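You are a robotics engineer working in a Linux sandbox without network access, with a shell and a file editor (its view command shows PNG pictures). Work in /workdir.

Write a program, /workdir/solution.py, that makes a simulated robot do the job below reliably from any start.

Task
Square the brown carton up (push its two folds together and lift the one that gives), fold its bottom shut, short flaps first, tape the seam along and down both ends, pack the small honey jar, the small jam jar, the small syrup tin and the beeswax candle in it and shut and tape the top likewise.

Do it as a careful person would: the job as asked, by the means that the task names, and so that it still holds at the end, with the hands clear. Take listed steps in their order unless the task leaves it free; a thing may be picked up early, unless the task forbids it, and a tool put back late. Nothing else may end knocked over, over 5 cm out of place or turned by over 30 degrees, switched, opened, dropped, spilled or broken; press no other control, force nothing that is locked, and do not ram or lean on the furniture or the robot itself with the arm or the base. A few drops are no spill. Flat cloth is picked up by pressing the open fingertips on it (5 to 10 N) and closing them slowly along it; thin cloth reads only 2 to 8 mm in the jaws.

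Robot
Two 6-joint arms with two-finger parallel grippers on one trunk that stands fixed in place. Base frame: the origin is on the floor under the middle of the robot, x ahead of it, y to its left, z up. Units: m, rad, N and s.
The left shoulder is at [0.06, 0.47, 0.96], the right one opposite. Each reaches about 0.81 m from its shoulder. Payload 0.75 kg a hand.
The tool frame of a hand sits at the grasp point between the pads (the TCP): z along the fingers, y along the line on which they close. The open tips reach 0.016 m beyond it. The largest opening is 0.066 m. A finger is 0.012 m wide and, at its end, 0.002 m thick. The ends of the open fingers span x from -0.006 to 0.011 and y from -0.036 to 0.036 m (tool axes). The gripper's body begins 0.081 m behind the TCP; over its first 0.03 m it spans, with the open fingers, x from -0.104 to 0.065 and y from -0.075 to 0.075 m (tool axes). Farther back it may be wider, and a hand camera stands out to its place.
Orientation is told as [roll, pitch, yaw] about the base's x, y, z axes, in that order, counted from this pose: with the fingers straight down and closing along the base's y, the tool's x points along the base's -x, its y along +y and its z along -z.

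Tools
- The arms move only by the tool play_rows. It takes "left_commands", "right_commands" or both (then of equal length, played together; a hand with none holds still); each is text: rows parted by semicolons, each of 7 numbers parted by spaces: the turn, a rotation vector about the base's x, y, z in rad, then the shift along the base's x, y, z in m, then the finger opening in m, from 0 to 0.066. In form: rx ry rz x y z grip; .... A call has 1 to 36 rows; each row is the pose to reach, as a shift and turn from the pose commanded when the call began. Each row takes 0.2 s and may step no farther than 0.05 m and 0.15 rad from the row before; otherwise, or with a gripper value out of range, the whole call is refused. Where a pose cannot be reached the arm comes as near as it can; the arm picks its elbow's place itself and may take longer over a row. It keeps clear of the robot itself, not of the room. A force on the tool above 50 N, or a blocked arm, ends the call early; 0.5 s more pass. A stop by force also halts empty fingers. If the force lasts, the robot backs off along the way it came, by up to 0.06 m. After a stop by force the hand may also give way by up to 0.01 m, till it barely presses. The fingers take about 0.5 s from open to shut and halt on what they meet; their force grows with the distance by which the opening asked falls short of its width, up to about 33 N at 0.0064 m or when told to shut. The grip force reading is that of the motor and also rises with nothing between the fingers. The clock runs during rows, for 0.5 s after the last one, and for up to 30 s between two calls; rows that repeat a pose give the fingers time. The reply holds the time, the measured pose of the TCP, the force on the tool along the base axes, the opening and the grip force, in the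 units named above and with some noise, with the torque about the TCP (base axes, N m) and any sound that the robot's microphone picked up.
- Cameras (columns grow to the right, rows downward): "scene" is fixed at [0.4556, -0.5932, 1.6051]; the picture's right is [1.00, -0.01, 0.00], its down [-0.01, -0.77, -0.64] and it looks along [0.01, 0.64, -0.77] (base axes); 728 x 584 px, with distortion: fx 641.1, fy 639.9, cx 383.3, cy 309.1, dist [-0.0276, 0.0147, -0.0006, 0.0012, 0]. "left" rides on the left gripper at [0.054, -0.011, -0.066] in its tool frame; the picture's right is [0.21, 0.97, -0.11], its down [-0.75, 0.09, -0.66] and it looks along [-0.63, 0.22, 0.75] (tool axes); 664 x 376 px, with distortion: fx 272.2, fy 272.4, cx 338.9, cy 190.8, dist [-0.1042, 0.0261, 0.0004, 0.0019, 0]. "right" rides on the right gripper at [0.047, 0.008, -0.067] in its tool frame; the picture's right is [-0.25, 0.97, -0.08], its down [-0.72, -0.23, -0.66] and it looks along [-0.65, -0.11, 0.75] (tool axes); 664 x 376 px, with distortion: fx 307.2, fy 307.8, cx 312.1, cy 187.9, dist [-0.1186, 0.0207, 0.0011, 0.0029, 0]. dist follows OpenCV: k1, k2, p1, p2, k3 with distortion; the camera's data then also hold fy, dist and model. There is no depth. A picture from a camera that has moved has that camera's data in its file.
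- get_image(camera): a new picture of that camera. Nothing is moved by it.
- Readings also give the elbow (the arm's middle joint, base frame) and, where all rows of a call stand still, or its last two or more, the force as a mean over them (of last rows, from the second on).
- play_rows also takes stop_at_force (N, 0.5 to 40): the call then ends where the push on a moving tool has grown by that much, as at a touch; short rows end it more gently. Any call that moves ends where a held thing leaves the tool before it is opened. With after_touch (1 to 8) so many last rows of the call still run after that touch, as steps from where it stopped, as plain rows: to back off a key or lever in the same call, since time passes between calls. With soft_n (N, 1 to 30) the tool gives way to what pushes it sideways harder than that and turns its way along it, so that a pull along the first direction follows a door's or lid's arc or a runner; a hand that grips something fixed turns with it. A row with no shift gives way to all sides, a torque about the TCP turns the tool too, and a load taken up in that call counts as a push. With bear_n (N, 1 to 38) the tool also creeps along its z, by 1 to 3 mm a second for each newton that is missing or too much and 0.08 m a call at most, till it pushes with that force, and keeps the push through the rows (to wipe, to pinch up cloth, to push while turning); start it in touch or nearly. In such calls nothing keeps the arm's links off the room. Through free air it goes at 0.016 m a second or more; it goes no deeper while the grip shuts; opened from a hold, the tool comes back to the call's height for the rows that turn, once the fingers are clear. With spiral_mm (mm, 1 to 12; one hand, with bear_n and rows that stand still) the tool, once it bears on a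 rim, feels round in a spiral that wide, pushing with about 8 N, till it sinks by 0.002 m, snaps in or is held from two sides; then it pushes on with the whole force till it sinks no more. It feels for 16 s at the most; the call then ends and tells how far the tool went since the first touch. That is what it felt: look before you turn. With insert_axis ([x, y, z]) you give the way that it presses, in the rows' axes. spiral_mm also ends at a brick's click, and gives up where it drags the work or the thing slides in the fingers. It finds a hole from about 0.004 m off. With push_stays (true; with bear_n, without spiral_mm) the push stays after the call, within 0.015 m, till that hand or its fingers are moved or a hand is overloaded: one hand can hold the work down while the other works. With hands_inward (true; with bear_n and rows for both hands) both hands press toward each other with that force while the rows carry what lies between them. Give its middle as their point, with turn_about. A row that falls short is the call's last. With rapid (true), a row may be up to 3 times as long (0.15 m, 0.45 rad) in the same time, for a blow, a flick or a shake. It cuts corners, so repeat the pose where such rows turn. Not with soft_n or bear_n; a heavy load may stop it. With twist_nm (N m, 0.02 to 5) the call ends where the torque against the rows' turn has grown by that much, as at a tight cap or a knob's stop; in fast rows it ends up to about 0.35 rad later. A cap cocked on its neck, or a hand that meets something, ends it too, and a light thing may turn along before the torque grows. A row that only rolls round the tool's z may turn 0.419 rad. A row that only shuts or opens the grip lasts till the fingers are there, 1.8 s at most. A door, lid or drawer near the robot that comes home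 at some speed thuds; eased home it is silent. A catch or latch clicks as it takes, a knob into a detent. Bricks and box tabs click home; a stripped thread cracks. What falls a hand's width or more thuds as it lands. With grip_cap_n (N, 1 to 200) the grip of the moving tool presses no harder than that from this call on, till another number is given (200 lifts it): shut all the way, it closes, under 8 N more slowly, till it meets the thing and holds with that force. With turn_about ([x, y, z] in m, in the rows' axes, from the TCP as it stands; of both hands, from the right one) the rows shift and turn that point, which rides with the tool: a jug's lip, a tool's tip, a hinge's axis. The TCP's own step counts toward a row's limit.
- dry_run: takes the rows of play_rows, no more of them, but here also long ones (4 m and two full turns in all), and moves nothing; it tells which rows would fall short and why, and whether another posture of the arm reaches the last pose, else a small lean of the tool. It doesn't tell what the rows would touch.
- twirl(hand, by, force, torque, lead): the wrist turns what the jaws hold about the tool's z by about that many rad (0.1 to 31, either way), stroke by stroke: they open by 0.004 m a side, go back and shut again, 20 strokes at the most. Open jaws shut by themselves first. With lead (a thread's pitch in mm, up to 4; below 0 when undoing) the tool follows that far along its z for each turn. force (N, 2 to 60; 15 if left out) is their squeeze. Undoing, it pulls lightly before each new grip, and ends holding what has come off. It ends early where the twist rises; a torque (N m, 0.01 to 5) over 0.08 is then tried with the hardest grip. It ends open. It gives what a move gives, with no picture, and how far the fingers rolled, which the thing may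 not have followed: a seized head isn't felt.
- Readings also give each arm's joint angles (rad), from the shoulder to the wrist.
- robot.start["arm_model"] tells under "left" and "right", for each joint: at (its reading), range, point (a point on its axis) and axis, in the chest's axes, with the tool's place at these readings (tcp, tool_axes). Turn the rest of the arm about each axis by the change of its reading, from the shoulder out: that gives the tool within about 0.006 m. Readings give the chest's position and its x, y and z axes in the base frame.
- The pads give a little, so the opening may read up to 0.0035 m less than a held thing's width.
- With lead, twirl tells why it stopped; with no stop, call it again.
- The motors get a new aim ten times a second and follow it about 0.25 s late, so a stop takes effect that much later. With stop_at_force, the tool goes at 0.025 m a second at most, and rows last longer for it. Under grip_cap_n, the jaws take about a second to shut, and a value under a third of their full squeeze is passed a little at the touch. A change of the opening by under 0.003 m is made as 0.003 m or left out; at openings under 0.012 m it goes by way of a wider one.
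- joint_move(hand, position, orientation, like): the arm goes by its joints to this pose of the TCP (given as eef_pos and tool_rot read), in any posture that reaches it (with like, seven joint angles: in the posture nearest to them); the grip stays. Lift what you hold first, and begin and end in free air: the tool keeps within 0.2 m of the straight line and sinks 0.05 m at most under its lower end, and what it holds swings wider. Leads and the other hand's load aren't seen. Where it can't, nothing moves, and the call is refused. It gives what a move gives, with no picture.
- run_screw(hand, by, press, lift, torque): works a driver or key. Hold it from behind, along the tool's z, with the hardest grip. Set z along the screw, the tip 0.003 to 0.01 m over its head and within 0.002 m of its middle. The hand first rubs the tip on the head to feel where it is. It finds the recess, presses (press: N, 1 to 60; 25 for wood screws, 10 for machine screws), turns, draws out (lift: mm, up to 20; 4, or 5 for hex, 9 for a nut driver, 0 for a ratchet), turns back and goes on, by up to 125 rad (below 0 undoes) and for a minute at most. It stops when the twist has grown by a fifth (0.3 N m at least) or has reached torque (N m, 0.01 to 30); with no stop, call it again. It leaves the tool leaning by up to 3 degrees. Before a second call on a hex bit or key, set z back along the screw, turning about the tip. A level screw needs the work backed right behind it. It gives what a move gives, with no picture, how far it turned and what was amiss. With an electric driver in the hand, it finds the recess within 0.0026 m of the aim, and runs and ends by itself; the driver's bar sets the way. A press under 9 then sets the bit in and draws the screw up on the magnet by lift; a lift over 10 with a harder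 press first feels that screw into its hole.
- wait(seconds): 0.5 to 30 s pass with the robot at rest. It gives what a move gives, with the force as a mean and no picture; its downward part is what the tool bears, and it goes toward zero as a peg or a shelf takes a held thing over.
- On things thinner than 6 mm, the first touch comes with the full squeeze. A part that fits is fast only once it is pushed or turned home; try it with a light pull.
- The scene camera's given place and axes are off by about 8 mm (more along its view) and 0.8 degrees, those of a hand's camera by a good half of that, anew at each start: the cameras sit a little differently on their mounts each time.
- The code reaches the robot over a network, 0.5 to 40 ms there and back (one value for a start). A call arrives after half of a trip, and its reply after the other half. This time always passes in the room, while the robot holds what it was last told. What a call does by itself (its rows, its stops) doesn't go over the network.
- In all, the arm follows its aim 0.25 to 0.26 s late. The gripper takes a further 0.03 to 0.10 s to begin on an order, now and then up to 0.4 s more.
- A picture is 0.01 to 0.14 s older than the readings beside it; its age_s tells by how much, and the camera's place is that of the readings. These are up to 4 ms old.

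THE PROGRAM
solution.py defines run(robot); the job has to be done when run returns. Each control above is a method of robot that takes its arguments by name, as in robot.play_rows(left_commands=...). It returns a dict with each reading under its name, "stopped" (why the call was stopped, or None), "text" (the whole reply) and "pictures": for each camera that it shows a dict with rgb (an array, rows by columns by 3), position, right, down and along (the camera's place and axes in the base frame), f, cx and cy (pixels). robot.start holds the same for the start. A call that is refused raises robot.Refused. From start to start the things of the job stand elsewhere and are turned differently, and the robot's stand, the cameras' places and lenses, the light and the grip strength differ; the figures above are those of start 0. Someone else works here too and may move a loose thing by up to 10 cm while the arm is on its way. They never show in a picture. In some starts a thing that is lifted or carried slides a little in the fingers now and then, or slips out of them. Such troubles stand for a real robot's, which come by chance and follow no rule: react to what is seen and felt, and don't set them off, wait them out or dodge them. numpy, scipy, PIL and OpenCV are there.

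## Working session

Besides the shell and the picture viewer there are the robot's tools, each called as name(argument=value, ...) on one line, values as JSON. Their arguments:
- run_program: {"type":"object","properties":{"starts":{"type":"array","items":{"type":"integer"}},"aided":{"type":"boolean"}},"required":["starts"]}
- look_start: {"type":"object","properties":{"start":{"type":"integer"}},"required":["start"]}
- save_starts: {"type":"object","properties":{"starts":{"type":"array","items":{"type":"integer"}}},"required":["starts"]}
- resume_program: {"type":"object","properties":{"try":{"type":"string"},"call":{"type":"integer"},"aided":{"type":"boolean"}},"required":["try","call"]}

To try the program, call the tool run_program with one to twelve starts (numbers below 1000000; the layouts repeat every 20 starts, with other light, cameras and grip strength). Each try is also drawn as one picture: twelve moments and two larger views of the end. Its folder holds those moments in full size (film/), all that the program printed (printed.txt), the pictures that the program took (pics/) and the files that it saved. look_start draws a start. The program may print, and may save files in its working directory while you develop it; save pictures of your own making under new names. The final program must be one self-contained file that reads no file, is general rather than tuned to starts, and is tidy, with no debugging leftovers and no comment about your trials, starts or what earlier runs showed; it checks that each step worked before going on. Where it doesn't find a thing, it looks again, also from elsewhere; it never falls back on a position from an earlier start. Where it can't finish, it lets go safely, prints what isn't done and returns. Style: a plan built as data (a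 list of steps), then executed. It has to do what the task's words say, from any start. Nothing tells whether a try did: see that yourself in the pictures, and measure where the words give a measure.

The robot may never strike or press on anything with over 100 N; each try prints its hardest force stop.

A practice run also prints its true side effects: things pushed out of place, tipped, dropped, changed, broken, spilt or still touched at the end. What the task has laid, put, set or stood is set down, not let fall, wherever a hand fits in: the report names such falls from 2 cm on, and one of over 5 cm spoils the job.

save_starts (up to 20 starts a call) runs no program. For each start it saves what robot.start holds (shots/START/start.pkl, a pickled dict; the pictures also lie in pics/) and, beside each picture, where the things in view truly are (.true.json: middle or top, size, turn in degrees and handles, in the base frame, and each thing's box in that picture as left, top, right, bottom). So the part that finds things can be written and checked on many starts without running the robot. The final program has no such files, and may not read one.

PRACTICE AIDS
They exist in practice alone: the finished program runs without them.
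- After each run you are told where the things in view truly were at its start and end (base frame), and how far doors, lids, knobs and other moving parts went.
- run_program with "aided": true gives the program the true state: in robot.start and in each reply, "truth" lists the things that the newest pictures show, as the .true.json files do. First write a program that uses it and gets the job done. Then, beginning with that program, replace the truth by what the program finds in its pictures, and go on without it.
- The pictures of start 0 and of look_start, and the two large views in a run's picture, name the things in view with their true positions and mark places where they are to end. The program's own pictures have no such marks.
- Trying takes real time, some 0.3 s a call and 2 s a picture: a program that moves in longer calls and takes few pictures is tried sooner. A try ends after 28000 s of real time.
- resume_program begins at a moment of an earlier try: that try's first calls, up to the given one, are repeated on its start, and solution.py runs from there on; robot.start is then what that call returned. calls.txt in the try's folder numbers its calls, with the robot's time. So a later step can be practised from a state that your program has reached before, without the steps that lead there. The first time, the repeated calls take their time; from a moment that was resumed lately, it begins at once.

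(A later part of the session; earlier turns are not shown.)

run_program(starts=[901,902,904,907,909,910,911,914,915,918])

```text
start 901: the program ran to its end; ended at 1153 s after 534 calls; force stops 0; side effects: none; picture: runs/126_start901/film.png
truly, at the start (base frame, m): brown carton middle [0.487, 0.015, 0.733], turned -91.0 degrees; small honey jar middle [0.301, -0.303, 0.765], turned -161.0 degrees; brown carton inside top [0.443, 0.015, 0.819], turned -91.0 degrees; small jam jar middle [0.469, 0.222, 0.762], turned 89.0 degrees; small syrup tin middle [0.363, 0.241, 0.766], turned 18.0 degrees; beeswax candle middle [0.487, -0.315, 0.76], turned 67.0 degrees; brown carton back bottom flap middle [0.391, -0.154, 0.742], turned to 0.0 degrees (shut 90.0, open 0.0); brown carton left bottom flap middle [0.398, 0.051, 0.74], turned to 0.0 degrees (shut 90.0, open 0.0); brown carton front bottom flap middle [0.394, 0.016, 0.733], turned to 0.0 degrees (shut 90.0, open 0.0); brown carton back wall middle [0.485, -0.155, 0.742], turned to 178.0 degrees (shut 90.0, open 0.0); brown carton left wall middle [0.488, 0.05, 0.74], turned to 2.0 degrees (shut 90.0, open 0.0)
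truly, at the end (base frame, m): brown carton middle [0.46, -0.003, 0.783], turned -48.0 degrees; red tape gun middle [0.508, -0.491, 0.76], turned -29.0 degrees; brown carton back wall middle [0.334, -0.123, 0.783], turned to 91.1 degrees (shut 90.0, open 0.0); brown carton back top flap middle [0.366, -0.093, 0.834], turned to 90.2 degrees (shut 90.0, open 0.0); brown carton right wall middle [0.479, -0.153, 0.783], turned to 88.9 degrees (shut 90.0, open 0.0)
truly, parts that move: brown carton back bottom flap turns from 90 (shut) to 0 (open) degrees: 0 at the start, -0.9 to 90.3 on the way, 90 at the end; brown carton left bottom flap turns from 90 (shut) to 0 (open) degrees: 0 at the start, 0 to 144.2 on the way, 89.7 at the end; brown carton front bottom flap turns from 90 (shut) to 0 (open) degrees: 0 at the start, -0.8 to 90.3 on the way, 90 at the end; brown carton back wall turns from 90 (shut) to 0 (open) degrees: 178 at the start, 86.2 to 178 on the way, 91.1 at the end; brown carton left wall turns from 90 (shut) to 0 (open) degrees: 2 at the start, 2 to 93.8 on the way, 88.9 at the end; brown carton back top flap turns from 90 (shut) to 0 (open) degrees: 0 at the start, -10.7 to 90.3 on the way, 90.2 at the end; brown carton left top flap turns from 90 (shut) to 0 (open) degrees: 0 at the start, 0 to 149.4 on the way, 90 at the end; brown carton right wall turns from 90 (shut) to 0 (open) degrees: 2 at the start, 2 to 93.8 on the way, 88.9 at the end
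Could not tape the top: the tape does not take on the seam
Could not take the hands clear: the move was stopped in row 7 (right hand): the held thing left the tool; the commanded pose is now the measured one
The job is done.

start 902: the program ran to its end; ended at 1154 s after 531 calls; force stops 0; side effects: none; picture: runs/126_start902/film.png
truly, at the start (base frame, m): small honey jar middle [0.534, 0.169, 0.765], turned -66.0 degrees; brown carton inside top [0.365, 0.038, 0.819], turned -103.0 degrees; small jam jar middle [0.449, -0.395, 0.762], turned 15.0 degrees; small syrup tin middle [0.36, 0.229, 0.766], turned 24.0 degrees; beeswax candle middle [0.287, -0.338, 0.759], turned -17.0 degrees; brown carton back wall middle [0.37, -0.137, 0.742], turned to 178.0 degrees (shut 90.0, open 0.0); brown carton back top flap middle [0.461, -0.159, 0.742], turned to 0.0 degrees (shut 90.0, open 0.0); brown carton right top flap middle [0.449, -0.192, 0.735], turned to -0.0 degrees (shut 90.0, open 0.0); brown carton back bottom flap middle [0.279, -0.116, 0.742], turned to 0.0 degrees (shut 90.0, open 0.0); brown carton right bottom flap middle [0.274, -0.151, 0.735], turned to -0.0 degrees (shut 90.0, open 0.0); brown carton front top flap middle [0.5, 0.007, 0.732], turned to 0.0 degrees (shut 90.0, open 0.0); brown carton left bottom flap middle [0.329, 0.083, 0.739], turned to 0.0 degrees (shut 90.0, open 0.0); brown carton left wall middle [0.417, 0.062, 0.739], turned to 2.0 degrees (shut 90.0, open 0.0); brown carton front bottom flap middle [0.317, 0.05, 0.732], turned to 0.0 degrees (shut 90.0, open 0.0); brown carton left top flap middle [0.504, 0.042, 0.739], turned to 0.0 degrees (shut 90.0, open 0.0); carton leaflet middle [0.69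, -0.249, 0.863], turned -95.0 degrees
truly, at the end (base frame, m): brown carton middle [0.436, -0.018, 0.783], turned -52.0 degrees; red tape gun middle [0.37, -0.525, 0.76], turned -55.0 degrees; brown carton right top flap middle [0.417, -0.135, 0.83], turned to 90.0 degrees (shut 90.0, open 0.0); brown carton back top flap middle [0.335, -0.101, 0.834], turned to 90.2 degrees (shut 90.0, open 0.0); brown carton back wall middle [0.301, -0.128, 0.783], turned to 90.9 degrees (shut 90.0, open 0.0); brown carton right wall middle [0.444, -0.168, 0.783], turned to 89.1 degrees (shut 90.0, open 0.0)
truly, parts that move: brown carton back wall turns from 90 (shut) to 0 (open) degrees: 178 at the start, 83.8 to 178 on the way, 90.9 at the end; brown carton back top flap turns from 90 (shut) to 0 (open) degrees: 0 at the start, -18.3 to 90.3 on the way, 90.2 at the end; brown carton right top flap turns from 90 (shut) to 0 (open) degrees: -0 at the start, -0 to 100 on the way, 90 at the end; brown carton back bottom flap turns from 90 (shut) to 0 (open) degrees: 0 at the start, -2 to 90.3 on the way, 90 at the end; brown carton right bottom flap turns from 90 (shut) to 0 (open) degrees: -0 at the start, -0 to 101.4 on the way, 89.7 at the end; brown carton front top flap turns from 90 (shut) to 0 (open) degrees: 0 at the start, -10.7 to 90.3 on the way, 90.3 at the end; brown carton left bottom flap turns from 90 (shut) to 0 (open) degrees: 0 at the start, 0 to 148.8 on the way, 89.7 at the end; brown carton left wall turns from 90 (shut) to 0 (open) degrees: 2 at the start, 2 to 96.2 on the way, 89.1 at the end
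Could not fold the bottom's other flaps: the right flap stands at -20 degrees
Could not fold the bottom's other flaps: the right flap stands at -28 degrees
The job is done.

start 904: the program ran to its end; ended at 1019 s after 475 calls; force stops 0; side effects: none; picture: runs/126_start904/film.png
truly, at the start (base frame, m): brown carton middle [0.47, 0.139, 0.745], turned -92.0 degrees; small honey jar middle [0.519, -0.234, 0.778], turned -9.0 degrees; brown carton inside top [0.426, 0.141, 0.832], turned -92.0 degrees; small jam jar middle [0.287, 0.295, 0.775], turned -81.0 degrees; small syrup tin middle [0.471, 0.38, 0.779], turned 126.0 degrees; beeswax candle middle [0.35, -0.257, 0.773], turned 48.0 degrees; brown carton back bottom flap middle [0.37, -0.027, 0.755], turned to 0.0 degrees (shut 90.0, open 0.0); brown carton right bottom flap middle [0.372, -0.062, 0.748], turned to -0.0 degrees (shut 90.0, open 0.0); brown carton back wall middle [0.464, -0.031, 0.755], turned to 178.0 degrees (shut 90.0, open 0.0); brown carton right wall middle [0.462, -0.066, 0.748], turned to 2.0 degrees (shut 90.0, open 0.0); brown carton left bottom flap middle [0.382, 0.178, 0.752], turned to 0.0 degrees (shut 90.0, open 0.0); brown carton left wall middle [0.472, 0.174, 0.752], turned to 2.0 degrees (shut 90.0, open 0.0); brown carton front bottom flap middle [0.376, 0.143, 0.745], turned to 0.0 degrees (shut 90.0, open 0.0); brown carton back top flap middle [0.557, -0.034, 0.755], turned to 0.0 degrees (shut 90.0, open 0.0); brown carton right top flap middle [0.552, -0.069, 0.748], turned to -0.0 degrees (shut 90.0, open 0.0); brown carton left top flap middle [0.561, 0.171, 0.752], turned to 0.0 degrees (shut 90.0, open 0.0)
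truly, at the end (base frame, m): brown carton middle [0.469, -0.015, 0.796], turned -48.0 degrees; red tape gun middle [0.48, -0.407, 0.773], turned 22.0 degrees; brown carton back wall middle [0.343, -0.134, 0.796], turned to 91.7 degrees (shut 90.0, open 0.0); brown carton back top flap middle [0.375, -0.105, 0.847], turned to 90.2 degrees (shut 90.0, open 0.0); brown carton right top flap middle [0.458, -0.134, 0.843], turned to 90.0 degrees (shut 90.0, open 0.0); brown carton right wall middle [0.487, -0.165, 0.796], turned to 88.3 degrees (shut 90.0, open 0.0)
truly, parts that move: brown carton back bottom flap turns from 90 (shut) to 0 (open) degrees: 0 at the start, -1.4 to 90.3 on the way, 90 at the end; brown carton right bottom flap turns from 90 (shut) to 0 (open) degrees: -0 at the start, -0 to 96.5 on the way, 89.7 at the end; brown carton back wall turns from 90 (shut) to 0 (open) degrees: 178 at the start, 84.4 to 178 on the way, 91.7 at the end; brown carton right wall turns from 90 (shut) to 0 (open) degrees: 2 at the start, 2 to 95.6 on the way, 88.3 at the end; brown carton left bottom flap turns from 90 (shut) to 0 (open) degrees: 0 at the start, 0 to 133.2 on the way, 89.7 at the end; brown carton left wall turns from 90 (shut) to 0 (open) degrees: 2 at the start, 2 to 95.6 on the way, 88.3 at the end; brown carton front bottom flap turns from 90 (shut) to 0 (open) degrees: 0 at the start, -1.4 to 90.3 on the way, 90 at the end; brown carton back top flap turns from 90 (shut) to 0 (open) degrees: 0 at the start, -11.7 to 90.3 on the way, 90.2 at the end
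The job is done.

start 907: the program ran to its end; ended at 940 s after 449 calls; force stops 0; side effects: none; picture: runs/126_start907/film.png
truly, at the start (base frame, m): brown carton middle [0.435, 0.008, 0.743], turned -102.0 degrees; small honey jar middle [0.351, 0.247, 0.775], turned -174.0 degrees; brown carton inside top [0.392, 0.017, 0.829], turned -102.0 degrees; small jam jar middle [0.483, 0.26, 0.772], turned 170.0 degrees; small syrup tin middle [0.303, -0.389, 0.776], turned 125.0 degrees; beeswax candle middle [0.565, -0.293, 0.77], turned 32.0 degrees; brown carton back wall middle [0.4, -0.158, 0.752], turned to 178.0 degrees (shut 90.0, open 0.0); brown carton right bottom flap middle [0.305, -0.174, 0.746], turned to -0.0 degrees (shut 90.0, open 0.0); brown carton back bottom flap middle [0.308, -0.139, 0.752], turned to 0.0 degrees (shut 90.0, open 0.0); brown carton back top flap middle [0.492, -0.178, 0.752], turned to 0.0 degrees (shut 90.0, open 0.0); brown carton left bottom flap middle [0.354, 0.061, 0.75], turned to 0.0 degrees (shut 90.0, open 0.0); brown carton front bottom flap middle [0.343, 0.027, 0.743], turned to 0.0 degrees (shut 90.0, open 0.0); brown carton left wall middle [0.442, 0.042, 0.75], turned to 2.0 degrees (shut 90.0, open 0.0); brown carton front top flap middle [0.527, -0.011, 0.743], turned to 0.0 degrees (shut 90.0, open 0.0); brown carton left top flap middle [0.53, 0.024, 0.75], turned to 0.0 degrees (shut 90.0, open 0.0); red tape gun middle [0.522, -0.478, 0.77], turned -63.0 degrees
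truly, at the end (base frame, m): brown carton middle [0.474, 0.001, 0.793], turned -47.0 degrees; red tape gun middle [0.52, -0.479, 0.77], turned -63.0 degrees; brown carton back wall middle [0.346, -0.117, 0.793], turned to 90.2 degrees (shut 90.0, open 0.0); brown carton back top flap middle [0.378, -0.088, 0.844], turned to 90.2 degrees (shut 90.0, open 0.0); brown carton right top flap middle [0.463, -0.116, 0.84], turned to 90.0 degrees (shut 90.0, open 0.0); brown carton right wall middle [0.493, -0.148, 0.793], turned to 89.8 degrees (shut 90.0, open 0.0)
truly, parts that move: brown carton back wall turns from 90 (shut) to 0 (open) degrees: 178 at the start, 76.3 to 178 on the way, 90.2 at the end; brown carton right bottom flap turns from 90 (shut) to 0 (open) degrees: -0 at the start, -0 to 101 on the way, 89.7 at the end; brown carton back bottom flap turns from 90 (shut) to 0 (open) degrees: 0 at the start, -2.6 to 90.3 on the way, 90 at the end; brown carton back top flap turns from 90 (shut) to 0 (open) degrees: 0 at the start, -10.1 to 90.3 on the way, 90.2 at the end; brown carton left bottom flap turns from 90 (shut) to 0 (open) degrees: 0 at the start, 0 to 148.1 on the way, 89.7 at the end; brown carton front bottom flap turns from 90 (shut) to 0 (open) degrees: 0 at the start, -0.5 to 90.3 on the way, 90 at the end; brown carton left wall turns from 90 (shut) to 0 (open) degrees: 2 at the start, 2 to 103.7 on the way, 89.8 at the end; brown carton front top flap turns from 90 (shut) to 0 (open) degrees: 0 at the start, -15.5 to 90.3 on the way, 90.3 at the end
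The job is done.

start 909: the program ran to its end; ended at 971 s after 455 calls; force stops 0; side effects: none; picture: runs/126_start909/film.png
truly, at the start (base frame, m): brown carton middle [0.429, 0.01, 0.743], turned -112.0 degrees; small honey jar middle [0.387, 0.233, 0.775], turned -74.0 degrees; brown carton inside top [0.387, 0.027, 0.829], turned -112.0 degrees; small jam jar middle [0.466, 0.24, 0.772], turned -72.0 degrees; small syrup tin middle [0.367, -0.34, 0.776], turned -41.0 degrees; beeswax candle middle [0.488, -0.382, 0.771], turned 66.0 degrees; brown carton back wall middle [0.364, -0.147, 0.752], turned to 178.0 degrees (shut 90.0, open 0.0); brown carton back bottom flap middle [0.277, -0.111, 0.752], turned to 0.0 degrees (shut 90.0, open 0.0); brown carton back top flap middle [0.451, -0.183, 0.752], turned to 0.0 degrees (shut 90.0, open 0.0); brown carton left bottom flap middle [0.359, 0.077, 0.749], turned to 0.0 degrees (shut 90.0, open 0.0); brown carton front bottom flap middle [0.342, 0.046, 0.743], turned to 0.0 degrees (shut 90.0, open 0.0); brown carton left wall middle [0.442, 0.042, 0.749], turned to 2.0 degrees (shut 90.0, open 0.0); brown carton front top flap middle [0.515, -0.026, 0.743], turned to 0.0 degrees (shut 90.0, open 0.0); brown carton left top flap middle [0.525, 0.008, 0.749], turned to 0.0 degrees (shut 90.0, open 0.0)
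truly, at the end (base frame, m): brown carton middle [0.42, -0.021, 0.793], turned -52.0 degrees; red tape gun middle [0.482, -0.532, 0.77], turned -54.0 degrees; brown carton right top flap middle [0.399, -0.139, 0.84], turned to 90.0 degrees (shut 90.0, open 0.0); brown carton back top flap middle [0.319, -0.104, 0.844], turned to 90.2 degrees (shut 90.0, open 0.0); brown carton right wall middle [0.427, -0.172, 0.793], turned to 88.4 degrees (shut 90.0, open 0.0); brown carton back wall middle [0.285, -0.13, 0.793], turned to 91.6 degrees (shut 90.0, open 0.0)
truly, parts that move: brown carton back wall turns from 90 (shut) to 0 (open) degrees: 178 at the start, 83.7 to 178 on the way, 91.6 at the end; brown carton back bottom flap turns from 90 (shut) to 0 (open) degrees: 0 at the start, -1.1 to 90.3 on the way, 90 at the end; brown carton back top flap turns from 90 (shut) to 0 (open) degrees: 0 at the start, -11.4 to 90.3 on the way, 90.2 at the end; brown carton left bottom flap turns from 90 (shut) to 0 (open) degrees: 0 at the start, 0 to 142.3 on the way, 89.7 at the end; brown carton front bottom flap turns from 90 (shut) to 0 (open) degrees: 0 at the start, -0.6 to 90.3 on the way, 90 at the end; brown carton left wall turns from 90 (shut) to 0 (open) degrees: 2 at the start, 2 to 96.3 on the way, 88.4 at the end; brown carton front top flap turns from 90 (shut) to 0 (open) degrees: 0 at the start, -11.3 to 90.3 on the way, 90.3 at the end; brown carton left top flap turns from 90 (shut) to 0 (open) degrees: 0 at the start, 0 to 148.6 on the way, 90 at the end
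The job is done.

start 910: the program ran to its end; ended at 1133 s after 461 calls; force stops 0; side effects: none; picture: runs/126_start910/film.png
truly, at the start (base frame, m): brown carton middle [0.432, 0.001, 0.741], turned -101.0 degrees; small honey jar middle [0.551, -0.329, 0.773], turned -87.0 degrees; brown carton inside top [0.389, 0.01, 0.827], turned -101.0 degrees; small jam jar middle [0.328, 0.307, 0.77], turned -108.0 degrees; small syrup tin middle [0.553, 0.254, 0.774], turned 112.0 degrees; beeswax candle middle [0.384, -0.319, 0.768], turned -48.0 degrees; brown carton left bottom flap middle [0.351, 0.053, 0.747], turned to 0.0 degrees (shut 90.0, open 0.0); brown carton back bottom flap middle [0.307, -0.147, 0.75], turned to 0.0 degrees (shut 90.0, open 0.0); brown carton left wall middle [0.439, 0.036, 0.747], turned to 2.0 degrees (shut 90.0, open 0.0); brown carton back wall middle [0.399, -0.165, 0.75], turned to 178.0 degrees (shut 90.0, open 0.0); brown carton front bottom flap middle [0.34, 0.02, 0.741], turned to 0.0 degrees (shut 90.0, open 0.0); brown carton left top flap middle [0.527, 0.018, 0.747], turned to 0.0 degrees (shut 90.0, open 0.0); brown carton back top flap middle [0.491, -0.184, 0.75], turned to 0.0 degrees (shut 90.0, open 0.0); brown carton front top flap middle [0.524, -0.017, 0.741], turned to 0.0 degrees (shut 90.0, open 0.0); red tape gun middle [0.409, -0.478, 0.768], turned -16.0 degrees
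truly, at the end (base frame, m): brown carton middle [0.445, -0.015, 0.791], turned -46.0 degrees; red tape gun middle [0.407, -0.479, 0.768], turned -16.0 degrees; brown carton back wall middle [0.322, -0.138, 0.791], turned to 91.6 degrees (shut 90.0, open 0.0); brown carton back top flap middle [0.354, -0.109, 0.842], turned to 90.2 degrees (shut 90.0, open 0.0); brown carton right top flap middle [0.437, -0.134, 0.838], turned to 90.0 degrees (shut 90.0, open 0.0); brown carton right wall middle [0.468, -0.165, 0.791], turned to 88.4 degrees (shut 90.0, open 0.0)
truly, parts that move: brown carton left bottom flap turns from 90 (shut) to 0 (open) degrees: 0 at the start, 0 to 143.6 on the way, 89.7 at the end; brown carton back bottom flap turns from 90 (shut) to 0 (open) degrees: 0 at the start, -1 to 90.3 on the way, 90 at the end; brown carton left wall turns from 90 (shut) to 0 (open) degrees: 2 at the start, 2 to 95.8 on the way, 88.4 at the end; brown carton back wall turns from 90 (shut) to 0 (open) degrees: 178 at the start, 84.2 to 178 on the way, 91.6 at the end; brown carton front bottom flap turns from 90 (shut) to 0 (open) degrees: 0 at the start, 0 to 90.3 on the way, 90 at the end; brown carton left top flap turns from 90 (shut) to 0 (open) degrees: 0 at the start, 0 to 148.7 on the way, 90 at the end; brown carton back top flap turns from 90 (shut) to 0 (open) degrees: 0 at the start, -11.4 to 90.3 on the way, 90.2 at the end; brown carton front top flap turns from 90 (shut) to 0 (open) degrees: 0 at the start, -12.1 to 90.3 on the way, 90.3 at the end
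The job is done.

start 911: the program ran to its end; ended at 989 s after 471 calls; force stops 0; side effects: none; picture: runs/126_start911/film.png
truly, at the start (base frame, m): brown carton middle [0.381, -0.037, 0.746], turned -85.0 degrees; small honey jar middle [0.366, -0.355, 0.779], turned -151.0 degrees; brown carton inside top [0.337, -0.04, 0.833], turned -85.0 degrees; small jam jar middle [0.637, -0.384, 0.776], turned 58.0 degrees; small syrup tin middle [0.475, 0.291, 0.78], turned 8.0 degrees; beeswax candle middle [0.436, 0.157, 0.773], turned 2.0 degrees; brown carton back wall middle [0.395, -0.206, 0.756], turned to 178.0 degrees (shut 90.0, open 0.0); brown carton back bottom flap middle [0.301, -0.214, 0.756], turned to 0.0 degrees (shut 90.0, open 0.0); brown carton left wall middle [0.378, -0.002, 0.753], turned to 2.0 degrees (shut 90.0, open 0.0); brown carton left bottom flap middle [0.289, -0.009, 0.753], turned to 0.0 degrees (shut 90.0, open 0.0); brown carton back top flap middle [0.488, -0.199, 0.756], turned to 0.0 degrees (shut 90.0, open 0.0); brown carton front bottom flap middle [0.288, -0.044, 0.746], turned to 0.0 degrees (shut 90.0, open 0.0); brown carton left top flap middle [0.468, 0.005, 0.753], turned to 0.0 degrees (shut 90.0, open 0.0); brown carton front top flap middle [0.475, -0.029, 0.746], turned to 0.0 degrees (shut 90.0, open 0.0); carton leaflet middle [0.73, -0.112, 0.877], turned -106.0 degrees; red tape gun middle [0.387, -0.531, 0.774], turned -10.0 degrees
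truly, at the end (base frame, m): brown carton middle [0.426, -0.018, 0.797], turned -51.0 degrees; red tape gun middle [0.385, -0.542, 0.774], turned -21.0 degrees; brown carton right top flap middle [0.409, -0.135, 0.844], turned to 90.0 degrees (shut 90.0, open 0.0); brown carton back top flap middle [0.326, -0.102, 0.847], turned to 90.2 degrees (shut 90.0, open 0.0); brown carton back wall middle [0.293, -0.129, 0.797], turned to 90.7 degrees (shut 90.0, open 0.0); brown carton right wall middle [0.436, -0.168, 0.797], turned to 89.3 degrees (shut 90.0, open 0.0)
truly, parts that move: brown carton back wall turns from 90 (shut) to 0 (open) degrees: 178 at the start, 78.1 to 178 on the way, 90.7 at the end; brown carton back bottom flap turns from 90 (shut) to 0 (open) degrees: 0 at the start, -1.1 to 90.3 on the way, 90 at the end; brown carton left wall turns from 90 (shut) to 0 (open) degrees: 2 at the start, 2 to 101.9 on the way, 89.3 at the end; brown carton left bottom flap turns from 90 (shut) to 0 (open) degrees: 0 at the start, 0 to 148.6 on the way, 89.7 at the end; brown carton back top flap turns from 90 (shut) to 0 (open) degrees: 0 at the start, -10.8 to 90.3 on the way, 90.2 at the end; brown carton front bottom flap turns from 90 (shut) to 0 (open) degrees: 0 at the start, -0.2 to 90.3 on the way, 90 at the end; brown carton left top flap turns from 90 (shut) to 0 (open) degrees: 0 at the start, 0 to 149.2 on the way, 90 at the end; brown carton front top flap turns from 90 (shut) to 0 (open) degrees: 0 at the start, -11.4 to 90.3 on the way, 90.3 at the end
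The job is done.

start 914: the program crashed; ended at 69 s after 61 calls; force stops 0; side effects: none; picture: runs/126_start914/film.png
truly, at the start (base frame, m): brown carton middle [0.427, 0.095, 0.736], turned -103.0 degrees; small honey jar middle [0.278, 0.257, 0.768], turned 31.0 degrees; brown carton inside top [0.383, 0.105, 0.823], turned -103.0 degrees; small jam jar middle [0.535, -0.313, 0.765], turned -167.0 degrees; small syrup tin middle [0.387, 0.31, 0.77], turned -9.0 degrees; beeswax candle middle [0.296, -0.29, 0.763], turned 106.0 degrees; brown carton left bottom flap middle [0.347, 0.15, 0.743], turned to 0.0 degrees (shut 90.0, open 0.0); brown carton left wall middle [0.435, 0.129, 0.743], turned to 2.0 degrees (shut 90.0, open 0.0); brown carton front bottom flap middle [0.335, 0.117, 0.736], turned to 0.0 degrees (shut 90.0, open 0.0); brown carton left top flap middle [0.522, 0.109, 0.743], turned to 0.0 degrees (shut 90.0, open 0.0); brown carton back bottom flap middle [0.297, -0.049, 0.746], turned to 0.0 degrees (shut 90.0, open 0.0); brown carton back wall middle [0.388, -0.07, 0.746], turned to 178.0 degrees (shut 90.0, open 0.0); brown carton front top flap middle [0.518, 0.074, 0.736], turned to 0.0 degrees (shut 90.0, open 0.0); brown carton back top flap middle [0.479, -0.092, 0.746], turned to 0.0 degrees (shut 90.0, open 0.0); carton leaflet middle [0.717, 0.044, 0.867], turned -87.0 degrees
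truly, at the end (base frame, m): brown carton middle [0.427, 0.095, 0.736], turned -103.0 degrees; small honey jar middle [0.278, 0.257, 0.768], turned 31.0 degrees; brown carton inside top [0.383, 0.105, 0.823], turned -103.0 degrees; small jam jar middle [0.535, -0.313, 0.765], turned -167.0 degrees; small syrup tin middle [0.387, 0.31, 0.77], turned -9.0 degrees; beeswax candle middle [0.296, -0.29, 0.763], turned 106.0 degrees; red tape gun middle [0.425, -0.421, 0.763], turned -2.0 degrees; brown carton left bottom flap middle [0.347, 0.15, 0.743], turned to 0.0 degrees (shut 90.0, open 0.0)
truly, parts that move: brown carton left bottom flap turns from 90 (shut) to 0 (open) degrees: 0 at the start, 0 to 0 on the way, 0 at the end; brown carton left wall turns from 90 (shut) to 0 (open) degrees: 2 at the start, 2 to 2 on the way, 2 at the end; brown carton front bottom flap turns from 90 (shut) to 0 (open) degrees: 0 at the start, 0 to 0 on the way, 0 at the end; brown carton left top flap turns from 90 (shut) to 0 (open) degrees: 0 at the start, 0 to 0 on the way, 0 at the end; brown carton back bottom flap turns from 90 (shut) to 0 (open) degrees: 0 at the start, 0 to 0 on the way, 0 at the end; brown carton back wall turns from 90 (shut) to 0 (open) degrees: 178 at the start, 178 to 178 on the way, 178 at the end; brown carton front top flap turns from 90 (shut) to 0 (open) degrees: 0 at the start, 0 to 0 on the way, 0 at the end; brown carton back top flap turns from 90 (shut) to 0 (open) degrees: 0 at the start, 0 to 0 on the way, 0 at the end
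Could not find the carton, the things and the tape gun: the flat carton is not to be seen
Traceback (most recent call last):
  File "solution.py", line 2441, in run
    undone = list(itertools.dropwhile(partial(carry_out, job), make_plan(job)))
  File "solution.py", line 2434, in carry_out
    if not any(succeeds(job, "take the hands clear", job.clear_hands) for _ in range(3)):
           ~~~^^^^^^^^^^^^^^^^^^^^^^^^^^^^^^^^^^^^^^^^^^^^^^^^^^^^^^^^^^^^^^^^^^^^^^^^^^
  File "solution.py", line 2434, in <genexpr>
    if not any(succeeds(job, "take the hands clear", job.clear_hands) for _ in range(3)):
               ~~~~~~~~^^^^^^^^^^^^^^^^^^^^^^^^^^^^^^^^^^^^^^^^^^^^^^
  File "solution.py", line 2422, in succeeds
    action()
    ~~~~~~^^
  File "solution.py", line 2381, in clear_hands
    self.return_gun()
    ~~~~~~~~~~~~~~~^^
  File "solution.py", line 2064, in return_gun
    self.shift_gun(0)
    ~~~~~~~~~~~~~~^^^
  File "solution.py", line 2105, in shift_gun
    gun, held, width = self.held[self.right]
                       ~~~~~~~~~^^^^^^^^^^^^
KeyError: <<run_path>.Arm object at 0x7ff105188410>

start 915: the program ran to its end; ended at 1014 s after 476 calls; force stops 0; side effects: none; picture: runs/126_start915/film.png
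truly, at the start (base frame, m): small honey jar middle [0.365, -0.369, 0.765], turned -106.0 degrees; brown carton inside top [0.402, -0.012, 0.82], turned -98.0 degrees; small jam jar middle [0.65, 0.203, 0.762], turned -90.0 degrees; small syrup tin middle [0.668, -0.295, 0.767], turned -20.0 degrees; beeswax candle middle [0.512, 0.196, 0.761], turned -111.0 degrees; brown carton back bottom flap middle [0.328, -0.173, 0.743], turned to 0.0 degrees (shut 90.0, open 0.0); brown carton right bottom flap middle [0.327, -0.208, 0.736], turned to -0.0 degrees (shut 90.0, open 0.0); brown carton back wall middle [0.421, -0.186, 0.743], turned to 178.0 degrees (shut 90.0, open 0.0); brown carton left bottom flap middle [0.362, 0.03, 0.74], turned to 0.0 degrees (shut 90.0, open 0.0); brown carton right wall middle [0.416, -0.221, 0.736], turned to 2.0 degrees (shut 90.0, open 0.0); brown carton front bottom flap middle [0.353, -0.005, 0.733], turned to 0.0 degrees (shut 90.0, open 0.0); brown carton left wall middle [0.451, 0.016, 0.74], turned to 2.0 degrees (shut 90.0, open 0.0); brown carton back top flap middle [0.514, -0.2, 0.743], turned to 0.0 degrees (shut 90.0, open 0.0); brown carton right top flap middle [0.505, -0.235, 0.736], turned to -0.0 degrees (shut 90.0, open 0.0); brown carton front top flap middle [0.539, -0.032, 0.733], turned to 0.0 degrees (shut 90.0, open 0.0); brown carton left top flap middle [0.54, 0.003, 0.74], turned to 0.0 degrees (shut 90.0, open 0.0)
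truly, at the end (base frame, m): brown carton middle [0.47, -0.006, 0.784], turned -46.0 degrees; brown carton back wall middle [0.348, -0.129, 0.784], turned to 91.4 degrees (shut 90.0, open 0.0); brown carton back top flap middle [0.379, -0.099, 0.834], turned to 90.2 degrees (shut 90.0, open 0.0); brown carton right top flap middle [0.463, -0.125, 0.83], turned to 90.0 degrees (shut 90.0, open 0.0); brown carton right wall middle [0.493, -0.156, 0.784], turned to 88.6 degrees (shut 90.0, open 0.0)
truly, parts that move: brown carton back bottom flap turns from 90 (shut) to 0 (open) degrees: 0 at the start, -1.1 to 90.3 on the way, 90 at the end; brown carton right bottom flap turns from 90 (shut) to 0 (open) degrees: -0 at the start, -0 to 99.7 on the way, 89.7 at the end; brown carton back wall turns from 90 (shut) to 0 (open) degrees: 178 at the start, 84.6 to 178 on the way, 91.4 at the end; brown carton left bottom flap turns from 90 (shut) to 0 (open) degrees: 0 at the start, 0 to 143.6 on the way, 89.7 at the end; brown carton right wall turns from 90 (shut) to 0 (open) degrees: 2 at the start, 2 to 95.4 on the way, 88.6 at the end; brown carton front bottom flap turns from 90 (shut) to 0 (open) degrees: 0 at the start, -0.4 to 90.3 on the way, 90 at the end; brown carton left wall turns from 90 (shut) to 0 (open) degrees: 2 at the start, 2 to 95.4 on the way, 88.6 at the end; brown carton back top flap turns from 90 (shut) to 0 (open) degrees: 0 at the start, -11.2 to 90.3 on the way, 90.2 at the end
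The job is done.

start 918: the program ran to its end; ended at 992 s after 454 calls; force stops 0; side effects: none; picture: runs/126_start918/film.png
truly, at the start (base frame, m): brown carton middle [0.432, 0.033, 0.738], turned -85.0 degrees; small honey jar middle [0.64, 0.285, 0.771], turned -42.0 degrees; brown carton inside top [0.388, 0.029, 0.825], turned -85.0 degrees; small jam jar middle [0.405, -0.379, 0.768], turned -94.0 degrees; small syrup tin middle [0.581, -0.296, 0.772], turned 60.0 degrees; beeswax candle middle [0.412, 0.337, 0.765], turned 126.0 degrees; brown carton left wall middle [0.429, 0.068, 0.745], turned to 2.0 degrees (shut 90.0, open 0.0); brown carton left bottom flap middle [0.339, 0.06, 0.745], turned to 0.0 degrees (shut 90.0, open 0.0); brown carton front bottom flap middle [0.339, 0.024, 0.738], turned to 0.0 degrees (shut 90.0, open 0.0); brown carton left top flap middle [0.519, 0.076, 0.745], turned to 0.0 degrees (shut 90.0, open 0.0); brown carton front top flap middle [0.526, 0.041, 0.738], turned to 0.0 degrees (shut 90.0, open 0.0); brown carton back wall middle [0.448, -0.136, 0.748], turned to 178.0 degrees (shut 90.0, open 0.0); brown carton back bottom flap middle [0.354, -0.145, 0.748], turned to 0.0 degrees (shut 90.0, open 0.0); brown carton back top flap middle [0.541, -0.128, 0.748], turned to 0.0 degrees (shut 90.0, open 0.0)
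truly, at the end (base frame, m): brown carton middle [0.465, -0.007, 0.789], turned -47.0 degrees; brown carton back wall middle [0.341, -0.129, 0.789], turned to 91.3 degrees (shut 90.0, open 0.0); brown carton back top flap middle [0.373, -0.099, 0.84], turned to 90.2 degrees (shut 90.0, open 0.0); red tape gun middle [0.571, -0.475, 0.766], turned 46.0 degrees; brown carton right wall middle [0.487, -0.157, 0.789], turned to 88.7 degrees (shut 90.0, open 0.0)
truly, parts that move: brown carton left wall turns from 90 (shut) to 0 (open) degrees: 2 at the start, 2 to 94.8 on the way, 88.7 at the end; brown carton left bottom flap turns from 90 (shut) to 0 (open) degrees: 0 at the start, 0 to 142.6 on the way, 89.7 at the end; brown carton front bottom flap turns from 90 (shut) to 0 (open) degrees: 0 at the start, -1.5 to 90.3 on the way, 90 at the end; brown carton left top flap turns from 90 (shut) to 0 (open) degrees: 0 at the start, 0 to 149.1 on the way, 90 at the end; brown carton front top flap turns from 90 (shut) to 0 (open) degrees: 0 at the start, -13.7 to 90.3 on the way, 90.3 at the end; brown carton back wall turns from 90 (shut) to 0 (open) degrees: 178 at the start, 85.2 to 178 on the way, 91.3 at the end; brown carton back bottom flap turns from 90 (shut) to 0 (open) degrees: 0 at the start, -1.9 to 90.3 on the way, 90 at the end; brown carton back top flap turns from 90 (shut) to 0 (open) degrees: 0 at the start, -11.3 to 90.3 on the way, 90.2 at the end
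The job is done.
```

```bash
cd /workdir; ls dev; wc -l dev/p*.py solution.py
```

```text
all.sh
base.py
c1.py
c2.py
c3.py
cam.py
cn
cp1.py
cp2.py
dj.py
ds.pkl
ds.py
dv.py
e.py
e1.py
ed.py
fl.py
fm.py
fp.py
gun.py
hv.py
hv2.py
js
lat.py
lat2.py
lat3.py
lay.pkl
lay.py
lay20.py
legs.py
lm.py
ly.py
m2
m3
m4
md.py
mj.py
mj_extra.py
mk
mkd
mkf
mkx
ml.py
ml2
mock.py
mont.py
mp
mv.py
nt
old
p0_core.py
p1_sight.py
p2_flat.py
p3_things.py
p4_carton.py
p5_robot.py
p6_work.py
p7_job.py
p8_plan.py
plot.py
q.py
rp.py
sl.py
st1.py
st2.py
sv.py
t.py
t1.py
t2.py
t3.py
t4.py
t5.py
t6.py
tear.py
tk.py
tp
v.py
va.py
w.py
wl
x.py
x1.py
   312 dev/p0_core.py
    73 dev/p1_sight.py
   150 dev/p2_flat.py
   372 dev/p3_things.py
   208 dev/p4_carton.py
    92 dev/p5_robot.py
   364 dev/p6_work.py
   699 dev/p7_job.py
    52 dev/p8_plan.py
    14 dev/plot.py
  2442 solution.py
  4778 total
```

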